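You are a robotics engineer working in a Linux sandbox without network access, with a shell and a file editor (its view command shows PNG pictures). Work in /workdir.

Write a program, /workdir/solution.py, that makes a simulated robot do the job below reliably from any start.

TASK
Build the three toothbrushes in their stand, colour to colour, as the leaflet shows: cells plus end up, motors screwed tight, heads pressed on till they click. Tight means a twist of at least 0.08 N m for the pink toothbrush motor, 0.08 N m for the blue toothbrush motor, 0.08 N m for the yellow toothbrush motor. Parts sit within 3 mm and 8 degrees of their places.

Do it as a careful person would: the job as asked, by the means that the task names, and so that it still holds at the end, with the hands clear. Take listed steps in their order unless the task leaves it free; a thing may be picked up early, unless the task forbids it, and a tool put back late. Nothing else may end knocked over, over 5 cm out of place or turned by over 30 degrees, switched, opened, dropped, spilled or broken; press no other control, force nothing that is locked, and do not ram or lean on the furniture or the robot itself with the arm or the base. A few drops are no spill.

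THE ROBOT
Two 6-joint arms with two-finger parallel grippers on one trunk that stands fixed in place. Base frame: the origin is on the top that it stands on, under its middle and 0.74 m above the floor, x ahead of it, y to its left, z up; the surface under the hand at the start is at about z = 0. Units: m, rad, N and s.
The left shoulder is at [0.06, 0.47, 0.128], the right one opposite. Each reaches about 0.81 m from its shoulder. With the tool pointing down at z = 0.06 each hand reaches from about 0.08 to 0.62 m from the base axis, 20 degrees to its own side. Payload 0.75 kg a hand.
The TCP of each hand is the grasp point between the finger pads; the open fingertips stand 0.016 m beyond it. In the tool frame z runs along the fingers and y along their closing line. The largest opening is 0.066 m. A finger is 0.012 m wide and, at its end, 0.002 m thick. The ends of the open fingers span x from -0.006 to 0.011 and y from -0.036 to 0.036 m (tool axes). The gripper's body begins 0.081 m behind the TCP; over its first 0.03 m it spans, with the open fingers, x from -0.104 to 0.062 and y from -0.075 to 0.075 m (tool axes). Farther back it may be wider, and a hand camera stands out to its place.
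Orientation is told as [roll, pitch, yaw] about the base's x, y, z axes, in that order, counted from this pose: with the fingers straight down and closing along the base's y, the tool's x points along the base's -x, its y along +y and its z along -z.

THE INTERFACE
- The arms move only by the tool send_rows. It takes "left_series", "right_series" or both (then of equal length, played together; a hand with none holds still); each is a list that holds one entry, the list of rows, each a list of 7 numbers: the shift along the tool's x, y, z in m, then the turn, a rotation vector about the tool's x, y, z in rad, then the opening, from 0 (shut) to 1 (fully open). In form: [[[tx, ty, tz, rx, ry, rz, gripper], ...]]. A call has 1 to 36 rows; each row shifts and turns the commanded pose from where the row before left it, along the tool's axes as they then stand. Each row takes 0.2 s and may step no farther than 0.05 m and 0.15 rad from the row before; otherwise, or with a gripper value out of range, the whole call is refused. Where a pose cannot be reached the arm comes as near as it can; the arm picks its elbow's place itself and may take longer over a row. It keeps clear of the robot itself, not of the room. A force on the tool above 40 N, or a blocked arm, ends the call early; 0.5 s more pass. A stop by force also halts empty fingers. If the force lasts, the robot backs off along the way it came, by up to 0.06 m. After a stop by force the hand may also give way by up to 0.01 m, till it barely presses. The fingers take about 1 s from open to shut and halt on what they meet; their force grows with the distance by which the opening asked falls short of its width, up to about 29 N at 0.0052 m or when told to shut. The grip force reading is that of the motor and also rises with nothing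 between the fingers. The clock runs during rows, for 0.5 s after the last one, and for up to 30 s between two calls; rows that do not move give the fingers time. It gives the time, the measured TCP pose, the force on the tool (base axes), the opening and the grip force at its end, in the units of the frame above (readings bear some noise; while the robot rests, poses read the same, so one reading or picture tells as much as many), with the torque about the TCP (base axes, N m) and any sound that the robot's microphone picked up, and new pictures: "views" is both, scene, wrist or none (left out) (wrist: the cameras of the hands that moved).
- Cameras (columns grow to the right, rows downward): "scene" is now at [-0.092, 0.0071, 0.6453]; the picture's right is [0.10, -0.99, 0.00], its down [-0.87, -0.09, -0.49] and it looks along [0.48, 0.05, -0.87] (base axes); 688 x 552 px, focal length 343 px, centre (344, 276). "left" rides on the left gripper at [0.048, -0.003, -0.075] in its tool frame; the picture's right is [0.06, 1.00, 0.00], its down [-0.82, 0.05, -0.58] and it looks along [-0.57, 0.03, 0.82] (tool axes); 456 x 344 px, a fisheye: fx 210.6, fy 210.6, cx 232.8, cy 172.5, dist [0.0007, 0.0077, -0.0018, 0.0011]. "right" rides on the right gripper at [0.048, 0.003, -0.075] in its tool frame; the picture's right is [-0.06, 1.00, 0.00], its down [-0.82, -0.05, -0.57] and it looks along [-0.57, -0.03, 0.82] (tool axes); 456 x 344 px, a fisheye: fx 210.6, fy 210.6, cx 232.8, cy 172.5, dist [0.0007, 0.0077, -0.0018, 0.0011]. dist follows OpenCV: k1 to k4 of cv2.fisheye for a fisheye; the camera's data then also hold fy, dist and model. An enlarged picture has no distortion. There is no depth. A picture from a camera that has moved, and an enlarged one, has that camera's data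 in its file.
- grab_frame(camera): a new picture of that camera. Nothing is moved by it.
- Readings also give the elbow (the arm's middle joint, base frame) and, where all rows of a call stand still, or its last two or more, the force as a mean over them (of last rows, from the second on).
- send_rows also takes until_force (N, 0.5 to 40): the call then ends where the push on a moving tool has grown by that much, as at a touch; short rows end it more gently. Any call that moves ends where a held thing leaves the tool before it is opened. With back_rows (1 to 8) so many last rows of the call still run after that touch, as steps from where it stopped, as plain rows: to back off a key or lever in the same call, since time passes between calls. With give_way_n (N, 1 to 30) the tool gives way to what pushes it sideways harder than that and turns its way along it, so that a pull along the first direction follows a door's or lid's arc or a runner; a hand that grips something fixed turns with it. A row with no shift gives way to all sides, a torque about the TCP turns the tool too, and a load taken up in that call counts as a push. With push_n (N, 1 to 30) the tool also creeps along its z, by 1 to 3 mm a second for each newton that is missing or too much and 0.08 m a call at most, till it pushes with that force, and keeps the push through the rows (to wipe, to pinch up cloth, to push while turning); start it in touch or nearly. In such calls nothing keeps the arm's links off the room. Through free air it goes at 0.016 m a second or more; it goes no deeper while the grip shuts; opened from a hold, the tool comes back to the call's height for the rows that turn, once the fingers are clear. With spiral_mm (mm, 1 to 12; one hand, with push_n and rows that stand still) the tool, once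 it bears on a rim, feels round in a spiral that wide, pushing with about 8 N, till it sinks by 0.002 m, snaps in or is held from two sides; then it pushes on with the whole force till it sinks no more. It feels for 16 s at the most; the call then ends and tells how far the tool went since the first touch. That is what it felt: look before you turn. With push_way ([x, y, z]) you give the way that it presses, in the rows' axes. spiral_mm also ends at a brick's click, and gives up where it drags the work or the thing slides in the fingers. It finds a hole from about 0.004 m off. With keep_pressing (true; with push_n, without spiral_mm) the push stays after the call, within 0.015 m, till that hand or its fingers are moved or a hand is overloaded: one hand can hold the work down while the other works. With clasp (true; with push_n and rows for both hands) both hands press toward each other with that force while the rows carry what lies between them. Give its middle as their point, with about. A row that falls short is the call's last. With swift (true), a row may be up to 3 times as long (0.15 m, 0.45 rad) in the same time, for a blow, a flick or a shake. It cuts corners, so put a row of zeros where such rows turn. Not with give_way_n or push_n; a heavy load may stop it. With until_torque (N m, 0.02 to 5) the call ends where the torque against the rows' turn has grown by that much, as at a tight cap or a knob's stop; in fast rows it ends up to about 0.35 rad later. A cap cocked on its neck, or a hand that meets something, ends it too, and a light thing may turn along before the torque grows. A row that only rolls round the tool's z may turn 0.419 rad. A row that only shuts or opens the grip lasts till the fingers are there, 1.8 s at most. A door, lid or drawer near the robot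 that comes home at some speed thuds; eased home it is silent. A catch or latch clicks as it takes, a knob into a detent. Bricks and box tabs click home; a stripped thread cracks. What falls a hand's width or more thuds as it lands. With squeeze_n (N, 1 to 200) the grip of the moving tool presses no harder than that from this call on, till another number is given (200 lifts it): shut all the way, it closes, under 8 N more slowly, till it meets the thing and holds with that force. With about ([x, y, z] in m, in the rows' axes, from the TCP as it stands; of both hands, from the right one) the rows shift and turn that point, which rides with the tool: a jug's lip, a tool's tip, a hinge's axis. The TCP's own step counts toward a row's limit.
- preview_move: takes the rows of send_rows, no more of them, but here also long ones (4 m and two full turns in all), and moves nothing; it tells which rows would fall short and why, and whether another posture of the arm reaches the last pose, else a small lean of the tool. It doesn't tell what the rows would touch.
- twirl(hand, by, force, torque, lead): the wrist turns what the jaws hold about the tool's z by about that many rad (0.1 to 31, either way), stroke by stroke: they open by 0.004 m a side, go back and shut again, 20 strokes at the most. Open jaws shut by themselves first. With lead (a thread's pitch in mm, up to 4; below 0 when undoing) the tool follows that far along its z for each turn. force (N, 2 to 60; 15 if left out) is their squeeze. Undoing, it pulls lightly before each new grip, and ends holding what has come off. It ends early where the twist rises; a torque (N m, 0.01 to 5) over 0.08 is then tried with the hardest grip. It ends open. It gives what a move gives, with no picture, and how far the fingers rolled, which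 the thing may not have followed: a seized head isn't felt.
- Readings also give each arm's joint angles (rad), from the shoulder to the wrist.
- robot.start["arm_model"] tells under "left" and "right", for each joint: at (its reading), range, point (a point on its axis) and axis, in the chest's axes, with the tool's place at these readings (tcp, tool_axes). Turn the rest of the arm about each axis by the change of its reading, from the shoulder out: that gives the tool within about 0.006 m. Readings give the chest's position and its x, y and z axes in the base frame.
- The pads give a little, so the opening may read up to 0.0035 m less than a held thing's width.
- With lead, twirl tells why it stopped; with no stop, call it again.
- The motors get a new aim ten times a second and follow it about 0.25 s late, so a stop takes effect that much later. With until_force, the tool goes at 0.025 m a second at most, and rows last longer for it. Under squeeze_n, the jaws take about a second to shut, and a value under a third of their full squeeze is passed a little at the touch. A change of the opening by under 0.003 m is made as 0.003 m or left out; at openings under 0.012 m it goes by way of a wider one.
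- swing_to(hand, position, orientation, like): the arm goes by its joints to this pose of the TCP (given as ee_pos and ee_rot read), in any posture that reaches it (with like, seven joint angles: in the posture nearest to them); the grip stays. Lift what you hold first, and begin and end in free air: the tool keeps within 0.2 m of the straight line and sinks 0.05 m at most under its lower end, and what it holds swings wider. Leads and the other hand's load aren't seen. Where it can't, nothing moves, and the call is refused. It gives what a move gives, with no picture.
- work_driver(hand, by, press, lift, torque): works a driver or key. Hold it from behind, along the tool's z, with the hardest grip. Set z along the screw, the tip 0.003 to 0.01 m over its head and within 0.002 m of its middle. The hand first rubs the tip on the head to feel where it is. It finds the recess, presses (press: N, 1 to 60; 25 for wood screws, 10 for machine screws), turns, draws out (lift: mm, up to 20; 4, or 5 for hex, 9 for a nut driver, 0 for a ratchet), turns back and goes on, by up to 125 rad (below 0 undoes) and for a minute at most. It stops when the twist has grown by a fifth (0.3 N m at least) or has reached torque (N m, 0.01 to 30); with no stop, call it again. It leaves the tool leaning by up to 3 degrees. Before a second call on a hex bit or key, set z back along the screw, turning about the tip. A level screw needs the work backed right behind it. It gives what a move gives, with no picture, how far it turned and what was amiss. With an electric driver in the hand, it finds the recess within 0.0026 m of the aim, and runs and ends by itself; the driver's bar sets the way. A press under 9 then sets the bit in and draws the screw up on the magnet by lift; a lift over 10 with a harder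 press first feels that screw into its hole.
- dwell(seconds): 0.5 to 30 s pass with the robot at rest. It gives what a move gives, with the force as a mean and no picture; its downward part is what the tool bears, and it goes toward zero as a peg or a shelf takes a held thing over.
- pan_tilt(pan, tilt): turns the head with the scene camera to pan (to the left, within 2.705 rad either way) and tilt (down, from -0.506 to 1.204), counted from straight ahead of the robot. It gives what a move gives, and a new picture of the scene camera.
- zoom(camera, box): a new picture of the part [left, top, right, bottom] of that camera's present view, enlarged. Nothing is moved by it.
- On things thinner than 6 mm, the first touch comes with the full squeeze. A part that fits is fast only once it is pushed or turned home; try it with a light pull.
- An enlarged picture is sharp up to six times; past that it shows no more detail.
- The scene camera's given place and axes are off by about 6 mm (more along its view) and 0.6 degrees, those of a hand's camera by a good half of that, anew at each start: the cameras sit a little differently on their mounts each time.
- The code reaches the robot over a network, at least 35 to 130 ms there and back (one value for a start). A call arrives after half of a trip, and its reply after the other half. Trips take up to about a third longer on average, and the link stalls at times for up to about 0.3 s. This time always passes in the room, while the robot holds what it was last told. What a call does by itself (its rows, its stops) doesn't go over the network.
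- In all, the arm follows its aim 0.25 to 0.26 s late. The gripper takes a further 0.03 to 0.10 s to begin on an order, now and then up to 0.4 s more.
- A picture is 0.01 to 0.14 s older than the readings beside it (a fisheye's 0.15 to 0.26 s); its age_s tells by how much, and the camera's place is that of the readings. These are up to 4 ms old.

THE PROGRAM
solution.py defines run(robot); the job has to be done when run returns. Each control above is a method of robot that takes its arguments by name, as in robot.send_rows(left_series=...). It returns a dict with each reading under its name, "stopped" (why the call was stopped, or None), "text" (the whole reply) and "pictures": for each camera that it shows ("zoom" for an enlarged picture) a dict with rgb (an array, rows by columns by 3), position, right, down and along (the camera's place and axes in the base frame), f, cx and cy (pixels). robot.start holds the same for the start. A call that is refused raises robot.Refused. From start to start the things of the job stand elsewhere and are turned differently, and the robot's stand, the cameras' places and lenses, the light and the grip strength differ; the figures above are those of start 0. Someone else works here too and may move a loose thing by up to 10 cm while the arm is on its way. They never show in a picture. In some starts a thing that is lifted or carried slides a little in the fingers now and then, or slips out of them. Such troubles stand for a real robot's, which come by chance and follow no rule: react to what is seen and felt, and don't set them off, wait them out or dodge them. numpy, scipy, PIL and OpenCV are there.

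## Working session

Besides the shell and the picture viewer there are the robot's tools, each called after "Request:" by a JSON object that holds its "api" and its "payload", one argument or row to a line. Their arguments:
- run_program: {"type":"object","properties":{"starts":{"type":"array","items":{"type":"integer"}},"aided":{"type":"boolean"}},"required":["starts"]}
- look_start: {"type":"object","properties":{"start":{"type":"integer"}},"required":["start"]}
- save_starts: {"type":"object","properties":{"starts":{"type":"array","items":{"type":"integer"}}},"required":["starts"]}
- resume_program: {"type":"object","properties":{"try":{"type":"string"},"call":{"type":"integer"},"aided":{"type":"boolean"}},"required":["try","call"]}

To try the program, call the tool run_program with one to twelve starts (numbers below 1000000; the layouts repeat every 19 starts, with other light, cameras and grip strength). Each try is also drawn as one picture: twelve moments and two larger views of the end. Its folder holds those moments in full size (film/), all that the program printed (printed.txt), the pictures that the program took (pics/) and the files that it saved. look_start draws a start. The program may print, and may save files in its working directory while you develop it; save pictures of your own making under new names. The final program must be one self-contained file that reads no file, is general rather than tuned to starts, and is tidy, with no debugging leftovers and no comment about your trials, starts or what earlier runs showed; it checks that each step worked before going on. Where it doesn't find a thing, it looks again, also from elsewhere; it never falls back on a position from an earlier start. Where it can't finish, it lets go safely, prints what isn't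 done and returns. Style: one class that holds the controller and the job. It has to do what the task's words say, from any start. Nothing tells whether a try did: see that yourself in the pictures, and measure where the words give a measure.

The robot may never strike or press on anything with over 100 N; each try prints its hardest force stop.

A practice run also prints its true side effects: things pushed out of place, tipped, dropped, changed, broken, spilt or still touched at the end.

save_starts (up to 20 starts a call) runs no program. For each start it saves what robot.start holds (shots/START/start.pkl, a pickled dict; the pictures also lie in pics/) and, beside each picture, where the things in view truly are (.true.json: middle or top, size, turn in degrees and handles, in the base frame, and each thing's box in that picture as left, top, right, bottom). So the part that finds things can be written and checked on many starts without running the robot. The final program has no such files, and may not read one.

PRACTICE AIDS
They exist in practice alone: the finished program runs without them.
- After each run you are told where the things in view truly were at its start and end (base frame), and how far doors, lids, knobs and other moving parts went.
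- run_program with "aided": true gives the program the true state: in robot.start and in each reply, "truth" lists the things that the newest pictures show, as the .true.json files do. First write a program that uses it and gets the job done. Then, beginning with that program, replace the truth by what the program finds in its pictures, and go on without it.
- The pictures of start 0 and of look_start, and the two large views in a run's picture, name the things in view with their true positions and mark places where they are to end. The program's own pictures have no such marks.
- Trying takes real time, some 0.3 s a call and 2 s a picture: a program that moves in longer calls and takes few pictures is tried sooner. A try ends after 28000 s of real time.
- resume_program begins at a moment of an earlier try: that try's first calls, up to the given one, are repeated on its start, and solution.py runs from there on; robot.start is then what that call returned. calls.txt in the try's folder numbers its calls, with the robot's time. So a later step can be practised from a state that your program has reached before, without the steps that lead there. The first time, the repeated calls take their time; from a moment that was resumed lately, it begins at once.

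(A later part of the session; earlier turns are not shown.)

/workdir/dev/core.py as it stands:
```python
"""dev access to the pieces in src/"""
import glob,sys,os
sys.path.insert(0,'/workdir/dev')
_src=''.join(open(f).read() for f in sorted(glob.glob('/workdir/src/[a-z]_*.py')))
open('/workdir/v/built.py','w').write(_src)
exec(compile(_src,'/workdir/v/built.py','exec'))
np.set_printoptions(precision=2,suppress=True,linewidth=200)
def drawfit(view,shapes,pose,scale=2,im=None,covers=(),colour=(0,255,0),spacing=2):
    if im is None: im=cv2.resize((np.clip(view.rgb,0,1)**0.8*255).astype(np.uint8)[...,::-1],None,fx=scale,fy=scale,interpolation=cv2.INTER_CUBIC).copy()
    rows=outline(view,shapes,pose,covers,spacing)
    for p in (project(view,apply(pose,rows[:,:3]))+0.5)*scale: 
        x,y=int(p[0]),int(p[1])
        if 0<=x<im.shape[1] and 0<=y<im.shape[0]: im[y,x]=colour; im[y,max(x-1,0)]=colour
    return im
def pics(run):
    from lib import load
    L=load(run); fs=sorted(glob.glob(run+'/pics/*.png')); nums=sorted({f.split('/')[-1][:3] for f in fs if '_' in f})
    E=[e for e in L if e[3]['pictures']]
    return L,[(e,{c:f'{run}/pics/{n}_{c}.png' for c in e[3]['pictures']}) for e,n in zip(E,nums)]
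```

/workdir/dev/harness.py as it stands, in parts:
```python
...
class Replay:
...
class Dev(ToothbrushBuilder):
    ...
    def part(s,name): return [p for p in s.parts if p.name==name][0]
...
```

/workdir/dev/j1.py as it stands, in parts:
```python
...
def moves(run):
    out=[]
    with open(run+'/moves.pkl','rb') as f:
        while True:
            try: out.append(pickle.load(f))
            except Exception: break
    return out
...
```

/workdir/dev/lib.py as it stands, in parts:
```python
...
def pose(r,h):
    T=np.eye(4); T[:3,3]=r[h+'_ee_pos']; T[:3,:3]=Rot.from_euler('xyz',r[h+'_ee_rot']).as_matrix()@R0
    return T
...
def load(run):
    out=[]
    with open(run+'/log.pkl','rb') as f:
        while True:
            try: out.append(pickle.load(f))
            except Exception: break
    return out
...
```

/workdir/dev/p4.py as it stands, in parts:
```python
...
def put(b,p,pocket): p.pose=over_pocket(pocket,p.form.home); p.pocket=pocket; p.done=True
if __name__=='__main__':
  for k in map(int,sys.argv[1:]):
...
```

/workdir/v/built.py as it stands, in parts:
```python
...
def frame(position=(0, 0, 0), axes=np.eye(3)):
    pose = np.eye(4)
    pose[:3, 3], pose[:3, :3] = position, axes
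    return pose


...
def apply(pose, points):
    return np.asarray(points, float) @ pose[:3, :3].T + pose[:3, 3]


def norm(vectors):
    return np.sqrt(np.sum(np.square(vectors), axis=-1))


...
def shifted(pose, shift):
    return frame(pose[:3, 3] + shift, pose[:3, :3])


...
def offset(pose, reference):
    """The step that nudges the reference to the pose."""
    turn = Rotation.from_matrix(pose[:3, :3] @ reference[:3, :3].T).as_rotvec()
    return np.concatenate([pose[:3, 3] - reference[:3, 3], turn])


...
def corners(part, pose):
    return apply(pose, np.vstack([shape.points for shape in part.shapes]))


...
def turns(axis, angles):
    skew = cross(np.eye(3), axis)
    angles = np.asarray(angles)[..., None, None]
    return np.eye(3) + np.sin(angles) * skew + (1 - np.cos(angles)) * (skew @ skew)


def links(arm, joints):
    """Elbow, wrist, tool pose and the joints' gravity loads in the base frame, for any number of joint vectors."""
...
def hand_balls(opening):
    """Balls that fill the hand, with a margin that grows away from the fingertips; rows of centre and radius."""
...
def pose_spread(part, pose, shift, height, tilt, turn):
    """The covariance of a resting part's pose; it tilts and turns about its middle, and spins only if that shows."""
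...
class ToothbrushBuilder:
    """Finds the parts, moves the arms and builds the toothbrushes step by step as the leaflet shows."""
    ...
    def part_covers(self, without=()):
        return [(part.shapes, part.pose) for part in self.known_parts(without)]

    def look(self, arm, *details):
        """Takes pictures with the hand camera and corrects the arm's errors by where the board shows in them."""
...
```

```bash
cd /workdir; export OMP_NUM_THREADS=1; cat > dev/pv.py <<'E'
import sys; sys.path.insert(0,'/workdir/dev')
from core import *
import pickle,re,collections
D=[]
for r in ('025_start3','025_start15'):
    out,arms=pickle.load(open(f'runs/{r}/preview.pkl','rb')); A={a.name:a for a in arms}
    D+=[(A[n],q,t) for n,q,t in out]
C=collections.Counter(re.sub(r'[-0-9.]+','#',(t if isinstance(t,str) else t['text']))[:330] for a,q,t in D)
if __name__=='__main__':
    for k,v in C.most_common(12): print(v,repr(k))
    print([t for a,q,t in D if 'short' in t['text'] and 'itself' in t['text']][:2])
E
python3 dev/pv.py
```

```text
415 'every row is in reach'
34 "left hand would fall short: row # (row #: the arm would meet the robot's body; short by # m and # rad; no clear posture reaches the last pose from here; it does with the tool turned by [#, #, #] rad about the base axes)"
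33 "right hand would fall short: row # (row #: the arm would meet the robot's body; short by # m and # rad; no clear posture reaches the last pose from here; it does with the tool turned by [#, #, #] rad about the base axes)"
12 "left hand would fall short: row # (row #: the arm would meet the robot's body; short by # m and # rad; no clear posture reaches the last pose from here)"
11 "right hand would fall short: row # (row #: the arm would meet the robot's body; short by # m and # rad; no clear posture reaches the last pose from here)"
7 "left hand would fall short: row #, # (row #: the arm would meet the robot's body; short by # m and # rad; no clear posture reaches the last pose from here)"
3 "left hand would fall short: row # (row #: the arm would meet the robot's body; short by # m and # rad; another posture of the arm reaches the last pose)"
2 "right hand would fall short: row #, # (row #: the arm would meet the robot's body; short by # m and # rad; no clear posture reaches the last pose from here)"
2 "left hand would fall short: row #, # (row #: the arm would meet the robot's body; short by # m and # rad; no clear posture reaches the last pose from here; it does with the tool turned by [#, #, #] rad about the base axes)"
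1 "right hand would fall short: row #, # (row #: the arm would meet the robot's body; short by # m and # rad; no clear posture reaches the last pose from here; it does with the tool turned by [#, #, #] rad about the base axes)"
[]
```

```bash
cd /workdir; export OMP_NUM_THREADS=1; cat > dev/pv2.py <<'E'
from pv import *
from scipy.optimize import minimize
y=np.array(['short' in t['text'] for a,q,t in D])
sh=np.array([float(re.findall(r'short by ([0-9.]+)',t['text'])[-1]) if 'short' in t['text'] else 0 for a,q,t in D])
Q=np.array([q for a,q,t in D])
def feats(a,q):
    L=links(a,q); w=turns(-a.side*Z,q[0]); loc=lambda p:(p-a.shoulder)@w
    H=hand_balls(0.066); P=loc(apply(L.tool,H[:,:3]))
    return loc(L.wrist),w.T@L.tool[:3,:3],loc(L.tool[:3,3]),P,H[:,3],loc(L.elbow)
F=[feats(a,q) for a,q,t in D]
def sep(v,name):
    hi=v[y].max(); print(f'{name:28s} max bad {hi:.3f}  good below it {np.sum(v[~y]<hi)} of {np.sum(~y)}  min good {v[~y].min():.3f}')
sep(-Q[:,2],'elbow')
sep(np.array([norm(f[0]) for f in F]),'wrist dist')
sep(np.array([norm(f[0][:2]) for f in F]),'wrist radial')
sep(np.array([(norm(f[3])-f[4]).min() for f in F]),'balls to shoulder')
sep(np.array([(norm(f[3][:,:2])-f[4]).min() for f in F]),'balls to axis')
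for back in (0,0.03,0.06,0.09,0.12):
  sep(np.array([norm(f[0]+f[1][:,2]*back) for f in F]),f'wrist+{back} dist')
  sep(np.array([norm((f[0]+f[1][:,2]*back)[:2]) for f in F]),f'wrist+{back} radial')
o=np.argsort([norm(f[0]) for f in F])
for i in o[::7][:45]: print(int(y[i]),sh[i],np.round(F[i][0],3),np.round(F[i][1][:,2],2),np.round(Q[i],2))
E
python3 dev/pv2.py
```

```text
elbow                        max bad -2.599  good below it 287 of 415  min good -2.899
wrist dist                   max bad 0.219  good below it 286 of 415  min good 0.132
wrist radial                 max bad 0.217  good below it 391 of 415  min good 0.107
balls to shoulder            max bad 0.114  good below it 147 of 415  min good 0.049
balls to axis                max bad 0.113  good below it 192 of 415  min good 0.036
wrist+0 dist                 max bad 0.219  good below it 286 of 415  min good 0.132
wrist+0 radial               max bad 0.217  good below it 391 of 415  min good 0.107
wrist+0.03 dist              max bad 0.202  good below it 206 of 415  min good 0.130
wrist+0.03 radial            max bad 0.199  good below it 275 of 415  min good 0.107
wrist+0.06 dist              max bad 0.197  good below it 139 of 415  min good 0.134
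wrist+0.06 radial            max bad 0.194  good below it 182 of 415  min good 0.115
wrist+0.09 dist              max bad 0.208  good below it 144 of 415  min good 0.131
wrist+0.09 radial            max bad 0.208  good below it 181 of 415  min good 0.121
wrist+0.12 dist              max bad 0.223  good below it 151 of 415  min good 0.134
wrist+0.12 radial            max bad 0.222  good below it 173 of 415  min good 0.118
0 0.0 [0.11 0.   0.07] [ 0.19  0.95 -0.25] [ 1.27 -0.49  2.9  -1.54  1.25  0.6 ]
0 0.0 [ 0.11 -0.    0.07] [ 0.16 -0.99  0.05] [ 0.89 -0.49  2.89  1.72  1.5  -1.82]
0 0.0 [0.13 0.   0.03] [-0.16  0.99 -0.  ] [ 0.77 -0.13  2.89  1.43  1.63 -1.27]
1 0.011 [0.13 0.   0.02] [-0.78  0.61 -0.14] [ 1.33 -0.1   2.89 -0.67  1.71  2.02]
0 0.0 [ 0.13  0.   -0.04] [ 0.43  0.81 -0.39] [ 1.29  0.33  2.88 -2.09  1.21  2.21]
1 0.024 [0.13 0.   0.04] [-0.12  0.98  0.17] [ 1.82 -0.19  2.88 -1.54  1.78 -1.97]
1 0.017 [ 0.13  0.   -0.05] [-0.32  0.83  0.46] [ 1.54  0.45  2.87 -1.13  1.98 -0.15]
1 0.007 [ 0.14 -0.    0.  ] [-0.36 -0.93  0.07] [ 2.    0.06  2.86 -1.23  1.71  0.63]
0 0.0 [0.14 0.   0.01] [ 0.67  0.74 -0.05] [ 1.79  0.01  2.86 -2.28  1.33  0.21]
0 0.0 [ 0.15 -0.   -0.01] [0.72 0.69 0.03] [ 0.86  0.14  2.85 -2.37  1.49 -2.05]
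1 0.056 [ 0.15  0.   -0.  ] [-0.28  0.88 -0.38] [ 1.51  0.09  2.84  1.19  1.25 -0.58]
0 0.0 [ 0.14 -0.    0.07] [0.1  0.99 0.02] [ 2.03 -0.36  2.84 -1.67  1.53  0.41]
1 0.012 [ 0.15  0.   -0.01] [-0.58 -0.81 -0.08] [ 1.53  0.19  2.83 -0.95  1.55 -0.42]
0 0.0 [0.15 0.   0.04] [ 0.18 -0.98  0.12] [ 1.2  -0.13  2.83 -1.79  1.6   0.2 ]
0 0.0 [ 0.15 -0.    0.01] [ 0.38 -0.8  -0.47] [ 1.75  0.07  2.82  1.87  0.99 -1.23]
0 0.0 [ 0.16 -0.   -0.01] [ 0.43 -0.83  0.35] [ 0.67  0.19  2.81 -2.09  1.86 -2.94]
1 0.019 [0.16 0.   0.01] [-0.3  -0.79 -0.54] [ 1.42  0.02  2.81 -1.05  1.13 -0.9 ]
0 0.0 [ 0.12 -0.    0.11] [ 0.79  0.37 -0.49] [ 0.64 -0.66  2.8  -1.6   0.38  0.16]
1 0.015 [ 0.15 -0.   -0.05] [-0.34 -0.93 -0.15] [ 1.36  0.44  2.8  -1.24  1.39 -2.89]
0 0.0 [ 0.16 -0.   -0.05] [-0.06  0.93  0.37] [ 0.81  0.42  2.79 -1.48  1.95  1.71]
1 0.033 [ 0.17 -0.   -0.  ] [-0.12  0.98 -0.17] [1.95 0.14 2.78 1.41 1.43 2.59]
1 0.055 [ 0.17 -0.   -0.01] [-0.72 -0.65  0.23] [1.16 0.18 2.78 0.77 1.93 0.84]
0 0.0 [ 0.17 -0.   -0.03] [ 0.84 -0.54  0.03] [ 0.65  0.27  2.78 -2.57  1.53 -1.72]
0 0.0 [0.14 0.   0.09] [ 0.08 -0.81 -0.59] [ 1.67 -0.45  2.77  1.14  1.09 -2.57]
0 0.0 [ 0.13 -0.    0.11] [ 0.71 -0.37 -0.6 ] [ 0.75 -0.56  2.77  1.41  0.38  1.99]
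0 0.0 [ 0.17 -0.   -0.04] [0.77 0.64 0.03] [1.48 0.34 2.76 2.45 1.57 1.47]
0 0.0 [ 0.14 -0.    0.11] [ 0.35  0.18 -0.92] [ 0.97 -0.53  2.76 -0.34  0.57  0.29]
0 0.0 [ 0.15 -0.    0.08] [ 0.87 -0.47 -0.14] [ 0.99 -0.35  2.75  2.43  0.81  2.85]
1 0.017 [ 0.15 -0.    0.09] [-0.58 -0.63 -0.51] [ 1.07 -0.42  2.75 -0.69  1.64  2.68]
0 0.0 [ 0.14 -0.    0.1 ] [-0.07  0.97 -0.24] [ 0.69 -0.48  2.74  1.34  1.47  0.63]
0 0.0 [0.18 0.   0.01] [0.57 0.73 0.38] [1.11 0.11 2.74 2.3  1.77 0.06]
0 0.0 [0.17 0.   0.05] [ 0.71  0.4  -0.58] [ 1.29 -0.16  2.73 -2.18  0.51  2.64]
1 0.004 [ 0.16 -0.    0.08] [-0.48 -0.87  0.1 ] [ 0.91 -0.34  2.73  1.26  1.99  2.11]
0 0.0 [0.15 0.   0.1 ] [ 0.33 -0.04 -0.94] [ 1.58 -0.47  2.72 -0.07  0.55 -1.51]
0 0.0 [ 0.16 -0.    0.09] [ 0.69  0.31 -0.65] [ 0.98 -0.35  2.71  1.68  0.32 -0.26]
0 0.0 [0.17 0.   0.09] [-0.36 -0.64 -0.68] [ 0.91 -0.35  2.71  0.72  1.34 -1.9 ]
1 0.024 [ 0.15 -0.    0.12] [-0.62  0.62 -0.48] [ 0.98 -0.52  2.7   0.69  1.81  0.18]
0 0.0 [ 0.19 -0.    0.04] [-0.34  0.94  0.06] [ 0.99 -0.08  2.69  1.29  1.8  -2.75]
0 0.0 [0.16 0.   0.1 ] [ 0.44  0.19 -0.88] [ 1.86 -0.41  2.69 -0.47  0.43 -0.41]
0 0.0 [ 0.18  0.   -0.06] [-0.43 -0.88  0.2 ] [ 0.82  0.5   2.69  1.11  1.75 -1.32]
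0 0.0 [ 0.17 -0.    0.1 ] [ 0.15 -0.97 -0.21] [ 1.59 -0.35  2.68  1.53  1.32  0.37]
0 0.0 [0.19 0.   0.03] [-0.45 -0.89 -0.02] [ 1.73  0.01  2.68 -1.14  1.75  2.59]
0 0.0 [ 0.19 -0.   -0.04] [ 0.79 -0.56  0.26] [ 1.16  0.39  2.67 -2.54  1.78 -2.3 ]
0 0.0 [ 0.18 -0.    0.07] [ 0.44 -0.43 -0.79] [ 0.99 -0.21  2.67  1.23  0.48 -2.37]
0 0.0 [0.17 0.   0.1 ] [-0.22 -0.98  0.02] [ 0.98 -0.36  2.67  1.43  1.75  0.07]
```

```bash
cd /workdir; export OMP_NUM_THREADS=1; cat > dev/pv3.py <<'E'
from pv import *
from scipy.optimize import minimize
y=np.array(['short' in t['text'] for a,q,t in D])
T=[];E=[]
for a,q,t in D:
    L=links(a,q); w=turns(-a.side*Z,q[0]); T.append(frame((L.tool[:3,3]-a.shoulder)@w,w.T@L.tool[:3,:3])); E.append((L.elbow-a.shoulder)@w)
T=np.array(T);E=np.array(E)
def gap(p,K):
    c=p[:4*K].reshape(K,4); pts=np.vstack([c[:,:3],c[:,:3]*[1,-1,1]]); r=np.tile(c[:,3],2)
    P=np.einsum('nij,kj->nki',T[:,:3,:3],pts)+T[:,None,:3,3]
    top,ox=p[4*K:4*K+2]
    d=np.sqrt((P[...,0]-ox)**2+P[...,1]**2+np.maximum(P[...,2]-top,0)**2)-r
    return d.min(1)
rng=np.random.default_rng(0)
for K in (1,2,3,4):
    best=None
    for it in range(6):
        p=np.concatenate([np.column_stack([rng.normal(0,.05,K),abs(rng.normal(0,.04,K)),rng.normal(-.1,.04,K),np.full(K,.11)]).ravel(),[0,0]])
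        f=lambda p:np.sum(np.where(y,3,1)*np.logaddexp(0,np.where(y,1,-1)*gap(p,K)/0.003))
        r=minimize(f,p,method='BFGS',options=dict(maxiter=150))
        if best is None or r.fun<best.fun: best=r
    g=gap(best.x,K); print(K,round(best.fun,1),np.round(best.x,3).tolist(),'bad gaps',np.round(np.sort(g[y])[-5:]*1000),'good lost at that',np.sum(g[~y]<g[y].max()))
E
python3 dev/pv3.py
```

```text
1 142.5 [-0.018, -0.0, -0.119, 0.138, -0.038, 0.049] bad gaps [ 4.  4.  5.  7. 15.] good lost at that 65
2 111.9 [-0.006, 0.015, -0.109, 0.256, -0.133, -0.029, -0.115, 0.174, -0.106, -0.081] bad gaps [ 1.  2.  3.  4. 15.] good lost at that 56
3 100.0 [-0.139, 0.028, -0.115, 0.168, -0.008, 0.024, -0.12, 0.247, 0.12, 0.061, 0.007, 0.098, -0.099, -0.081] bad gaps [ 1.  2.  3.  7. 10.] good lost at that 40
4 80.6 [-0.16, 0.045, -0.111, 0.142, 0.212, -0.09, -0.157, 0.03, -0.022, -0.016, -0.159, 0.233, -0.006, 0.029, -0.077, 0.229, -0.11, -0.069] bad gaps [-1.  1.  1.  3. 10.] good lost at that 33
```

```bash
cd /workdir; export OMP_NUM_THREADS=1; cat > dev/pv4.py <<'E'
from pv import *
from lib import load
y=np.array(['short' in t['text'] for a,q,t in D])
arm=[a for a,q,t in D if a.name=='right'][0]
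L={e[0]:e for e in load('runs/024_start3')}
def show(a,q):
    K=links(a,q); w=turns(-a.side*Z,q[0]); T=frame((K.tool[:3,3]-a.shoulder)@w,w.T@K.tool[:3,:3])
    return np.round(q,2),'body',np.round(apply(T,(-.018,0,-.119)),3),'cam',np.round(apply(T,(-.1,0,-.1)),3),'wrist',np.round((K.wrist-a.shoulder)@w,3)
M=[];f=open('runs/024_start3/moves.pkl','rb')
try:
    while 1: M.append(pickle.load(f))
except EOFError: pass
for m in M:
    if m[0]=='right' and np.abs(m[3]-m[2]).max()>0.045 : print(*show(arm,m[2])); print('   aim',np.round(m[3],2))
E
python3 dev/pv4.py | head -24
```

```text
[ 1.13  0.05  1.78 -0.64  0.95  0.64] body [ 0.411 -0.043  0.169] cam [ 0.485 -0.069  0.199] wrist [ 0.364 -0.     0.222]
   aim [ 1.4   0.17  1.82 -0.91  0.57  1.21]
[ 1.82 -0.45  2.74 -1.1   0.84 -1.64] body [ 0.16  -0.046  0.032] cam [ 0.114 -0.025 -0.035] wrist [ 0.149 -0.     0.1  ]
   aim [ 1.82 -0.35  2.77 -1.22  0.78 -1.48]
[ 1.82 -0.46  2.74 -1.08  0.84 -1.66] body [ 0.159 -0.046  0.032] cam [ 0.112 -0.024 -0.034] wrist [ 0.148 -0.     0.1  ]
   aim [ 1.81 -0.35  2.77 -1.21  0.78 -1.48]
[ 1.78 -0.44  2.73 -1.11  0.8  -1.67] body [ 0.164 -0.045  0.029] cam [ 0.115 -0.026 -0.037] wrist [ 0.151 -0.     0.098]
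   aim [ 1.74 -0.26  2.78 -1.34  0.7  -1.38]
[ 1.73 -0.43  2.73 -1.12  0.77 -1.7 ] body [ 0.167 -0.044  0.029] cam [ 0.117 -0.027 -0.036] wrist [ 0.153 -0.     0.097]
   aim [ 1.67 -0.17  2.78 -1.5   0.64 -1.26]
[ 1.71 -0.43  2.73 -1.1   0.76 -1.73] body [ 0.166 -0.043  0.029] cam [ 0.115 -0.027 -0.036] wrist [0.152 0.    0.098]
   aim [ 1.65 -0.15  2.78 -1.54  0.63 -1.23]
[ 1.71 -0.44  2.73 -1.1   0.76 -1.73] body [ 0.166 -0.043  0.028] cam [ 0.114 -0.027 -0.036] wrist [ 0.151 -0.     0.097]
   aim [ 1.65 -0.15  2.78 -1.54  0.63 -1.23]
[ 1.87 -0.57  2.71 -0.95  0.96 -1.82] body [ 0.148 -0.046  0.055] cam [ 0.1   -0.022 -0.009] wrist [0.141 0.    0.124]
   aim [ 1.81 -0.34  2.79 -1.22  0.77 -1.47]
[ 1.85 -0.57  2.69 -0.94  0.96  1.29] body [ 0.176 -0.061  0.082] cam [ 0.234 -0.109  0.12 ] wrist [0.145 0.    0.128]
   aim [ 1.78 -0.33  2.77 -1.22  0.75  1.64]
[ 1.86 -0.56  2.71 -0.97  0.95  1.32] body [ 0.173 -0.062  0.078] cam [ 0.231 -0.11   0.116] wrist [ 0.142 -0.     0.123]
   aim [ 1.78 -0.32  2.79 -1.26  0.75  1.7 ]
[ 1.79 -0.5   2.73 -1.03  0.86  1.37] body [ 0.18  -0.059  0.062] cam [ 0.24  -0.104  0.1  ] wrist [ 0.145 -0.     0.108]
   aim [ 1.71 -0.23  2.8  -1.39  0.68  1.8 ]
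[ 1.69 -0.43  2.74 -1.11  0.74  1.41] body [ 0.191 -0.055  0.048] cam [ 0.256 -0.094  0.084] wrist [ 0.151 -0.     0.095]
   aim [ 1.63 -0.14  2.78 -1.55  0.62  1.92]
```

```bash
cd /workdir; export OMP_NUM_THREADS=1; cat > dev/pv5.py <<'E'
from pv import *
from scipy.optimize import minimize
D=D+[([a for a,q,t in D if a.name=='right'][0],np.array(q),dict(text='short')) for q in ([1.82,-0.44,2.745,-1.1,0.84,-1.64],[1.73,-0.42,2.735,-1.12,0.77,-1.7])]*3
y=np.array(['short' in t['text'] for a,q,t in D])
T=np.array([shifted(links(a,q).tool,-a.shoulder) for a,q,t in D])
def gap(p,K):
    c=p[:4*K].reshape(K,4); pts=np.vstack([c[:,:3],c[:,:3]*[1,-1,1]]); r=np.tile(c[:,3],2)
    P=np.einsum('nij,kj->nki',T[:,:3,:3],pts)+T[:,None,:3,3]
    d=np.sqrt(P[...,0]**2+P[...,1]**2+np.maximum(P[...,2]-p[-1],0)**2)-r
    return d.min(1)
rng=np.random.default_rng(0)
for p in ([0,.03,-.11,.1,-.1,0,-.11,.1,.03],[0,.05,-.11,.1,-.1,0,-.11,.1,0.05,0,-.08,.08,.03]):
    p=np.array(p);K=len(p)//4
    f=lambda p:np.sum(np.where(y,3,1)*np.logaddexp(0,np.where(y,1,-1)*gap(p,K)/0.003))
    best=minimize(f,p,method='BFGS',options=dict(maxiter=150))
    g=gap(best.x,K); print(K,round(best.fun,1),np.round(best.x,3).tolist(),'bad gaps',np.round(np.sort(g[y])[-8:]*1000),g[-2:],'good lost at that',np.sum(g[~y]<g[y].max()))
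H=hand_balls(0.04)
P=np.einsum('nij,kj->nki',T[:,:3,:3],H[:,:3])+T[:,None,:3,3]
for top in (0,0.03,0.06,0.1):
    g=(np.sqrt(P[...,0]**2+P[...,1]**2+np.maximum(P[...,2]-top,0)**2)-H[:,3]).min(1)
    print(top,np.round(np.sort(g[y])[-8:]*1000),g[-2:],np.sum(g[~y]<g[y].max()))
E
python3 dev/pv5.py
```

```text
2 118.5 [-0.007, 0.013, -0.114, 0.171, -0.11, 0.032, -0.133, 0.104, -0.056] bad gaps [-1.  1.  1.  2.  5.  7.  7. 11.] [-0.02 -0.01] good lost at that 43
3 107.3 [-0.018, 0.022, -0.133, 0.161, -0.117, 0.027, -0.127, 0.101, -0.0, -0.012, -0.102, 0.163, -0.055] bad gaps [-4. -4. -1.  1.  4.  5.  6. 10.] [-0.02 -0.01] good lost at that 45
0 [ 94.  94.  96. 100. 103. 105. 107. 114.] [0.09 0.09] 151
0.03 [ 94.  94.  94.  96.  98. 105. 107. 113.] [0.09 0.09] 170
0.06 [ 94.  94.  94.  96.  98. 105. 107. 113.] [0.09 0.09] 178
0.1 [ 94.  94.  94.  96.  98. 105. 107. 113.] [0.09 0.09] 189
```

```bash
cd /workdir; export OMP_NUM_THREADS=1; cat > dev/r1.py <<'E'
import sys; sys.path.insert(0,'/workdir/dev')
from harness import *
import io
class T(Dev):
    def advance(s): return ToothbrushBuilder.advance(s)
    def trace(s,*a,**k): pass
    def inspect(s,arm,part):
        views=s.look(arm,corners(part,part.pose)); out=[]
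        height,tilt=(0.0005,0.01) if part.pose[2,2]>0.9 else (0.003,0.1)
        covers=[(BOARD,np.eye(4))]+s.part_covers([part])
        for d in ([0,0,0],[.016,0,0],[-.016,0,0],[0,.016,0],[0,-.016,0]):
            p=shifted(part.pose,np.array(d)); sp=pose_spread(part,p,0.004,height,tilt,0.15)
            a=fit(views[-1:],part.shapes,p,sp,(20,12,6,4,3,2),covers,4,0)
            b=fit(views[-1:],part.shapes,a.pose,sp,(4,3,2),covers,4,0.5)
            out.append(f'{a.share:.2f}/{b.share:.2f}({norm(offset(b.pose,part.pose)[:3])*1000:.1f})')
        print(part.name,*out); raise EOFError
for run in sys.argv[1:]:
    for f in sorted(glob.glob(f'runs/{run}/ck/*.pkl'),key=lambda f:int(f.split('/')[-1].split('_')[0]))[:26]:
        n=int(f.split('/')[-1].split('_')[0])
        b=T(Replay('runs/'+run,n),log=io.StringIO(),state=pickle.load(open(f,'rb')))
        if any(p.kind=='motor' and p.pocket is not None and not p.done for p in b.parts): continue
        try: b.advance()
        except EOFError as e: pass
E
python3 dev/r1.py 024_start9 & python3 dev/r1.py 024_start3 > v/o3.txt; wait; cat v/o3.txt
```

```text
yellow handle 0.85/0.85(0.6) 0.04/0.06(17.2) 0.04/0.08(16.4) 0.05/0.08(17.1) 0.11/0.14(15.9)
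pink handle 0.81/0.82(0.6) 0.09/0.11(15.9) 0.02/0.05(16.9) 0.04/0.04(17.0) 0.03/0.06(17.1)
blue handle 0.94/0.94(2.5) 0.00/0.06(15.7) 0.48/0.48(12.9) 0.06/0.07(5.8) 0.09/0.11(8.6)
blue handle 0.82/0.86(3.1) 0.02/0.03(17.0) 0.00/0.00(16.0) 0.01/0.01(14.5) 0.01/0.03(15.2)
dry cell 0.52/0.61(0.3) 0.04/0.06(13.8) 0.04/0.07(12.9) 0.01/0.05(17.3) 0.00/0.07(16.1)
dry cell 0.66/0.65(0.2) 0.03/0.06(15.6) 0.01/0.05(14.0) 0.04/0.05(16.4) 0.01/0.02(18.2)
dry cell 0.50/0.60(0.6) 0.03/0.07(15.7) 0.06/0.08(13.0) 0.00/0.00(16.0) 0.03/0.04(15.7)
dry cell 0.35/0.52(0.4) 0.03/0.10(14.5) 0.04/0.05(13.4) 0.00/0.03(16.3) 0.03/0.07(15.9)
dry cell 0.60/0.66(0.8) 0.03/0.06(18.2) 0.02/0.04(17.1) 0.01/0.04(14.6) 0.02/0.06(16.0)
dry cell 0.57/0.63(1.1) 0.03/0.05(16.7) 0.03/0.07(13.6) 0.00/0.00(16.0) 0.03/0.07(15.0)
blue motor 0.92/0.93(0.5) 0.05/0.10(18.6) 0.05/0.07(12.6) 0.33/0.37(7.3) 0.32/0.32(10.2)
yellow motor 0.83/0.83(0.2) 0.01/0.02(16.4) 0.03/0.03(13.1) 0.01/0.01(16.2) 0.01/0.01(15.3)
pink motor 0.88/0.93(1.3) 0.01/0.05(15.0) 0.02/0.03(18.3) 0.01/0.05(15.2) 0.00/0.04(16.2)
pink motor 0.69/0.70(3.6) 0.43/0.59(4.0) 0.13/0.14(15.6) 0.02/0.05(21.2) 0.00/0.01(16.1)
yellow ring 0.92/0.93(1.5) 0.00/0.01(16.2) 0.04/0.05(13.3) 0.05/0.06(13.1) 0.02/0.03(15.2)
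pink ring 0.86/0.87(1.1) 0.03/0.03(13.8) 0.00/0.01(16.3) 0.05/0.05(12.7) 0.03/0.03(17.5)
blue ring 0.83/0.91(2.1) 0.06/0.06(13.5) 0.04/0.04(13.0) 0.00/0.00(16.0) 0.02/0.03(14.7)
blue head 0.66/0.70(0.7) 0.01/0.03(15.7) 0.00/0.05(14.8) 0.00/0.06(15.1) 0.02/0.08(17.1)
pink head 0.68/0.73(0.6) 0.01/0.04(12.9) 0.04/0.05(14.5) 0.03/0.04(16.1) 0.01/0.02(15.8)
yellow head 0.66/0.70(0.3) 0.00/0.01(15.6) 0.01/0.07(15.4) 0.05/0.14(15.8) 0.01/0.01(13.7)
yellow handle 0.85/0.85(0.4) 0.03/0.04(17.0) 0.03/0.07(16.4) 0.03/0.03(17.0) 0.02/0.04(16.5)
blue motor 0.86/0.86(2.3) 0.03/0.06(18.7) 0.01/0.03(15.6) 0.01/0.05(15.3) 0.01/0.04(16.3)
blue handle 0.81/0.82(1.6) 0.03/0.05(17.0) 0.03/0.04(16.0) 0.04/0.06(17.0) 0.03/0.04(17.0)
pink handle 0.84/0.84(1.1) 0.05/0.08(16.3) 0.03/0.04(17.1) 0.02/0.07(16.8) 0.08/0.13(16.0)
dry cell 0.54/0.68(0.9) 0.03/0.04(14.9) 0.04/0.06(13.2) 0.00/0.00(16.0) 0.03/0.06(15.2)
blue motor 0.86/0.87(1.1) 0.02/0.03(15.6) 0.00/0.03(15.4) 0.00/0.01(15.9) 0.01/0.04(16.3)
dry cell 0.59/0.64(0.5) 0.03/0.04(15.7) 0.00/0.04(15.8) 0.00/0.00(16.0) 0.04/0.05(13.8)
dry cell 0.59/0.74(0.6) 0.01/0.03(13.9) 0.04/0.07(13.8) 0.01/0.01(16.9) 0.01/0.02(15.7)
dry cell 0.61/0.61(0.6) 0.04/0.07(15.7) 0.00/0.06(16.0) 0.04/0.04(15.8) 0.00/0.02(15.7)
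blue motor 0.90/0.90(1.5) 0.35/0.40(7.9) 0.43/0.73(2.3) 0.01/0.01(13.8) 0.02/0.02(14.7)
yellow motor 0.91/0.92(1.9) 0.03/0.13(9.6) 0.02/0.06(17.6) 0.43/0.53(5.6) 0.70/0.92(1.9)
pink motor 0.93/0.93(0.8) 0.00/0.03(16.9) 0.02/0.02(19.5) 0.01/0.02(15.7) 0.01/0.04(16.7)
pink motor 0.87/0.87(1.3) 0.02/0.03(16.6) 0.04/0.04(23.1) 0.02/0.08(15.4) 0.02/0.04(13.2)
pink motor 0.86/0.87(0.8) 0.12/0.18(16.5) 0.05/0.07(19.1) 0.02/0.03(15.8) 0.05/0.06(14.2)
pink motor 0.95/0.95(0.7) 0.00/0.06(16.2) 0.01/0.05(15.7) 0.02/0.02(15.5) 0.02/0.07(16.0)
pink motor 0.84/0.84(0.6) 0.05/0.06(9.8) 0.01/0.02(16.6) 0.01/0.01(15.4) 0.03/0.03(14.6)
pink motor 0.88/0.88(1.2) 0.03/0.06(12.5) 0.06/0.06(23.2) 0.04/0.06(17.5) 0.17/0.19(9.2)
pink motor 0.96/0.96(0.3) 0.01/0.01(15.9) 0.01/0.02(17.4) 0.01/0.05(14.6) 0.02/0.05(15.8)
yellow ring 0.92/0.92(1.8) 0.05/0.06(13.5) 0.02/0.03(14.2) 0.04/0.05(13.6) 0.02/0.02(14.2)
pink ring 0.81/0.82(0.8) 0.02/0.04(13.7) 0.00/0.01(16.5) 0.06/0.06(13.4) 0.05/0.05(13.1)
blue ring 0.78/0.81(3.5) 0.04/0.04(13.8) 0.00/0.01(16.1) 0.04/0.07(16.3) 0.00/0.02(16.0)
blue ring 0.81/0.81(3.1) 0.11/0.10(12.6) 0.00/0.00(16.0) 0.00/0.00(16.0) 0.00/0.00(16.0)
blue ring 0.76/0.78(2.4) 0.03/0.04(13.4) 0.00/0.01(16.1) 0.04/0.05(16.6) 0.05/0.05(15.8)
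```

```bash
cd /workdir; cat src/f_search.py
```

```text
# ---------------------------------------------------------------------------------------------------------------------
# Searching: points of known colour are tried at many poses, and the best poses are fitted to the edges

LEAFLET_FACE = frame(axes=rotation((0.47 - np.pi / 2) * Y))
LEAFLET = [mark(apply(LEAFLET_FACE, rectangle((0, 0.297), (-0.21, 0.21), 0)), LEAFLET_FACE[:3, 2], WHITE, WOOD),
           solid(apply(LEAFLET_FACE, block((0, 0.297), (-0.21, 0.21), (-0.004, -0.002), ANY).points), WHITE, WOOD)]


def probes(*groups):
    """Joins groups of (points, colour, weight) into one set of probes; a weight below 0 rules that colour out."""
    return Record(points=np.vstack([points for points, _, _ in groups]),
                  colours=np.concatenate([np.full(len(points), colour) for points, colour, _ in groups]),
                  weights=np.concatenate([np.full(len(points), weight / len(points)) for points, _, weight in groups]))


def board_probes():
    rim = np.vstack([lattice([-1, 1], np.linspace(-0.9, 0.9, 6)), lattice([-0.6, 0, 0.6], [-1, 1])])
    inside, outside = (np.column_stack([rim * (BOARD_HALF + way), np.full(len(rim), 0.01)]) for way in (-0.012, 0.016))
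    labels = [([(-0.021, y, STAND_TOP), (-0.030, y, 0.035)], colour, 0.1) for colour, y in POCKET_Y.items()]
    return probes((inside, GREEN, 0.35), (outside, WOOD, 0.35), *labels)


def leaflet_probes():
    inside = np.vstack([lattice([0.01], np.linspace(-0.2, 0.2, 9), [0]), lattice([0.03, 0.06, 0.09], [-0.2, 0.2], [0])])
    outside = np.vstack([lattice([-0.012], np.linspace(-0.2, 0.2, 9), [0]), lattice([0.01, 0.04], [-0.225, 0.225], [0])])
    return probes((apply(LEAFLET_FACE, inside), WHITE, 0.7), (apply(LEAFLET_FACE, outside), WOOD, 0.3))


def part_probes(part):
    groups = []
    for colour, weight in ((part.colour, 1.0), (WHITE, 0.5)):
        shapes = [shape for shape in part.shapes if shape.colour == colour and shape.planes is not None]
        for shape in shapes:
            corners = lattice([-1, 1], [-1, 1], [-1, 0, 1] if np.ptp(shape.points[:, 2]) > 0.02 else [0])
            points = shape.centre + corners * np.ptp(shape.points, axis=0) * [0.22, 0.22, 0.4]
            groups.append((points, colour, weight / len(shapes)))
    if part.kind == 'ring':
        groups.append((circle(0.017, 0.004, sides=6), part.colour, -1.0))
    return probes(*groups)


def weigh_colours(views):
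    """Notes for each view how much each pixel speaks for each colour or, showing board or table, against it."""
    for view in views:
        shares = colour_shares(view.rgb)[1:-1, 1:-1]
        background = shares[..., GREEN] + shares[..., WOOD]
        shares[..., [GREEN, WOOD]] *= 2
        view.evidence = np.pad(shares - background[..., None], [(1, 1), (1, 1), (0, 0)])
        blank([view], view.covers)


def blank(views, covers):
    """Takes the pixels that show these known things out of the evidence."""
    for view in views:
        columns, rows = (np.arange(1, size, 3) for size in view.size)
        far = view.pose[:3, 3] + 2 * rays(view, lattice(columns, rows))
        mask = covered(view, far, covers).reshape(len(columns), len(rows)).T.astype(np.uint8)
        mask = cv2.resize(mask, view.size.tolist(), interpolation=cv2.INTER_NEAREST)
        view.evidence[cv2.dilate(mask, np.ones((3, 3), np.uint8)) > 0] = 0


def support(views, points, colours):
    """The evidence, summed over the views, that the points have these colours."""
    total = np.zeros(points.shape[:-1])
    for view in views:
        pixels = np.rint(np.clip(project(view, points), 0, view.size - 1)).astype(int)
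        total += view.evidence[pixels[..., 1], pixels[..., 0], colours]
    return total


def likeliest(views, probe, poses, count, apart):
    """The poses with the most evidence whose probes lie at least so far apart from each other's on average."""
    points = probe.points @ np.swapaxes(poses[:, :3, :3], 1, 2) + poses[:, None, :3, 3]
    scores = np.maximum(support(views, points, probe.colours), np.where(probe.weights < 0, 0, -np.inf)) @ probe.weights
    order, chosen = np.argsort(-scores)[:np.sum(scores > max(0.5 * scores.max(initial=0), 0.2))], []
    while len(order) and len(chosen) < count:
        chosen.append(poses[order[0]])
        order = order[norm(points[order] - points[order[0]]).mean(axis=1) > apart]
    return chosen


def flat_poses(xs, ys, yaws):
    places = lattice(xs, ys, yaws)
    poses = np.tile(np.eye(4), (len(places), 1, 1))
    poses[:, :2, 3], poses[:, :3, :3] = places[:, :2], turns(Z, places[:, 2])
    return poses


def find_board(view):
    """The board's pose in the frame in which the view is posed, or None."""
    poses = flat_poses(np.arange(0.10, 0.45, 0.012), np.arange(-0.25, 0.25, 0.012), np.arange(-0.9, 0.91, 0.06))
    spread = np.diag([0.02, 0.02, 0.012, 0.02, 0.02, 0.05]) ** 2
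    weigh_colours([view])
    fits = [fit([view], BOARD, pose, spread, (16, 10, 6, 3, 2)) for pose in likeliest([view], board_probes(), poses, 3, 0.02)]
    best = max(fits, key=lambda found: found.hits, default=None)
    return best.pose if best and best.hits > 60 and best.share > 0.3 else None


def find_leaflet(views):
    poses = flat_poses(np.arange(0.10, 0.3, 0.006), np.arange(-0.2, 0.2, 0.008), np.arange(-0.3, 0.31, 0.05))
    spread = np.diag([0.01, 0.01, 0.0005, 0.001, 0.001, 0.03]) ** 2
    for pose in likeliest(views, leaflet_probes(), poses, 1, 0):
        return fit(views, LEAFLET[:1], pose, spread, (8, 4, 2), [(BOARD, np.eye(4))], 8).pose


def coloured_spots(views, colour, spots, heights):
    """Which of the spots have something of this colour over them."""
    points = standing(spots)[:, :3, 3] + np.multiply.outer(heights, Z)[:, None]
    return support(views, points, colour).max(axis=0) > 0.25


def find_clutter(views):
    """Heaps of the parts' colours that are far larger than any part, as circles (middle, radius) that fill them."""
    xs, ys, heaps = np.arange(-0.3, 0.35, 0.005), np.arange(-0.6, 0.6, 0.005), []
    spots = lattice(xs, ys)
    for colour in COLOUR_NAMES:
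        mask = coloured_spots(views, colour, spots, [0.025]).reshape(len(xs), len(ys)).astype(np.uint8)
        mask = cv2.morphologyEx(mask, cv2.MORPH_CLOSE, np.ones((3, 3), np.uint8))
        depth = 0.005 * cv2.distanceTransform(np.pad(mask, 1), cv2.DIST_L2, 5)[1:-1, 1:-1].ravel()
        while depth.max() > 0.032:
            heaps.append((spots[depth.argmax()], depth.max()))
            depth[norm(spots - heaps[-1][0]) < depth.max()] = 0
    return heaps


def resting_poses(part, spots):
    """The poses, standing and lying, that put the part's colour over these spots."""
    form = part.form
    height = next(shape.centre[2] for shape in part.shapes if shape.colour == part.colour)
    spins = [frame(axes=rotation(spin * Z)) for spin in SPINS[:form.symmetry:2]]
    upright = [standing(spots) @ spin for spin in spins]
    flat = [lying(form, spots + (form.length / 2 - height) * np.array([np.cos(heading), np.sin(heading)]), heading)
            for heading in SPINS]
    return np.concatenate(upright), np.concatenate([poses @ spin for poses in flat for spin in spins[::3]])


def pose_spread(part, pose, shift, height, tilt, turn):
    """The covariance of a resting part's pose; it tilts and turns about its middle, and spins only if that shows."""
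    axis, lever = pose[:3, 2], np.eye(6)
    lever[:3, 3:] = cross(np.eye(3), -part.form.length / 2 * axis).T
    across = np.eye(3) - np.outer(axis, axis)
    spread = np.diag([shift, shift, height, 0, 0, 0]) ** 2
    spread[3:, 3:] = (across @ np.diag([tilt, tilt, turn]) ** 2 @ across
                      + np.outer(axis, axis) * (turn if part.form.symmetry > 1 else 1e-4) ** 2)
    return lever @ spread @ lever.T


def stack_spread(pose, height):
    """The covariance of the pose of a part in the stand: it leans with its handle, which has some play in its pocket."""
    lever = np.eye(6)
    lever[:3, 3:] = cross(np.eye(3), (pose[2, 3] - 0.038) * Z).T
    return lever @ np.diag([0.001, 0.001, height, 0.03, 0.03, 0.03]) ** 2 @ lever.T


def find_candidates(views, part, spots, covers, count):
    """Fits of the part at the likeliest poses over these spots."""
    spots = spots[coloured_spots(views, part.colour, spots, [0.004, 0.012, 0.021, 0.03])]
    fits = []
    for poses, height, tilt in zip(resting_poses(part, spots), (0.001, 0.003), (0.01, 0.15)):
        for pose in likeliest(views, part_probes(part), poses, count, 0.018):
            spread = pose_spread(part, pose, 0.005, height, tilt, 0.25)
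            fits.append(fit(views, part.shapes, pose, spread, (10, 6, 3, 2), covers, 4))
    return fits


def fit_spin(views, part, found, covers, spins):
    """Fits a part whose section is not round again from these further spins, and gives the best of the fits."""
    if part.form.symmetry == 1:
        return found
    starts = [found.pose @ frame(axes=rotation(spin * Z)) for spin in spins]
    return max([found] + [fit(views, part.shapes, start, pose_spread(part, start, 0.001, 0.0005, 0.01, 0.2), (4, 3, 2), covers, 4)
                          for start in starts], key=lambda result: result.hits)
```

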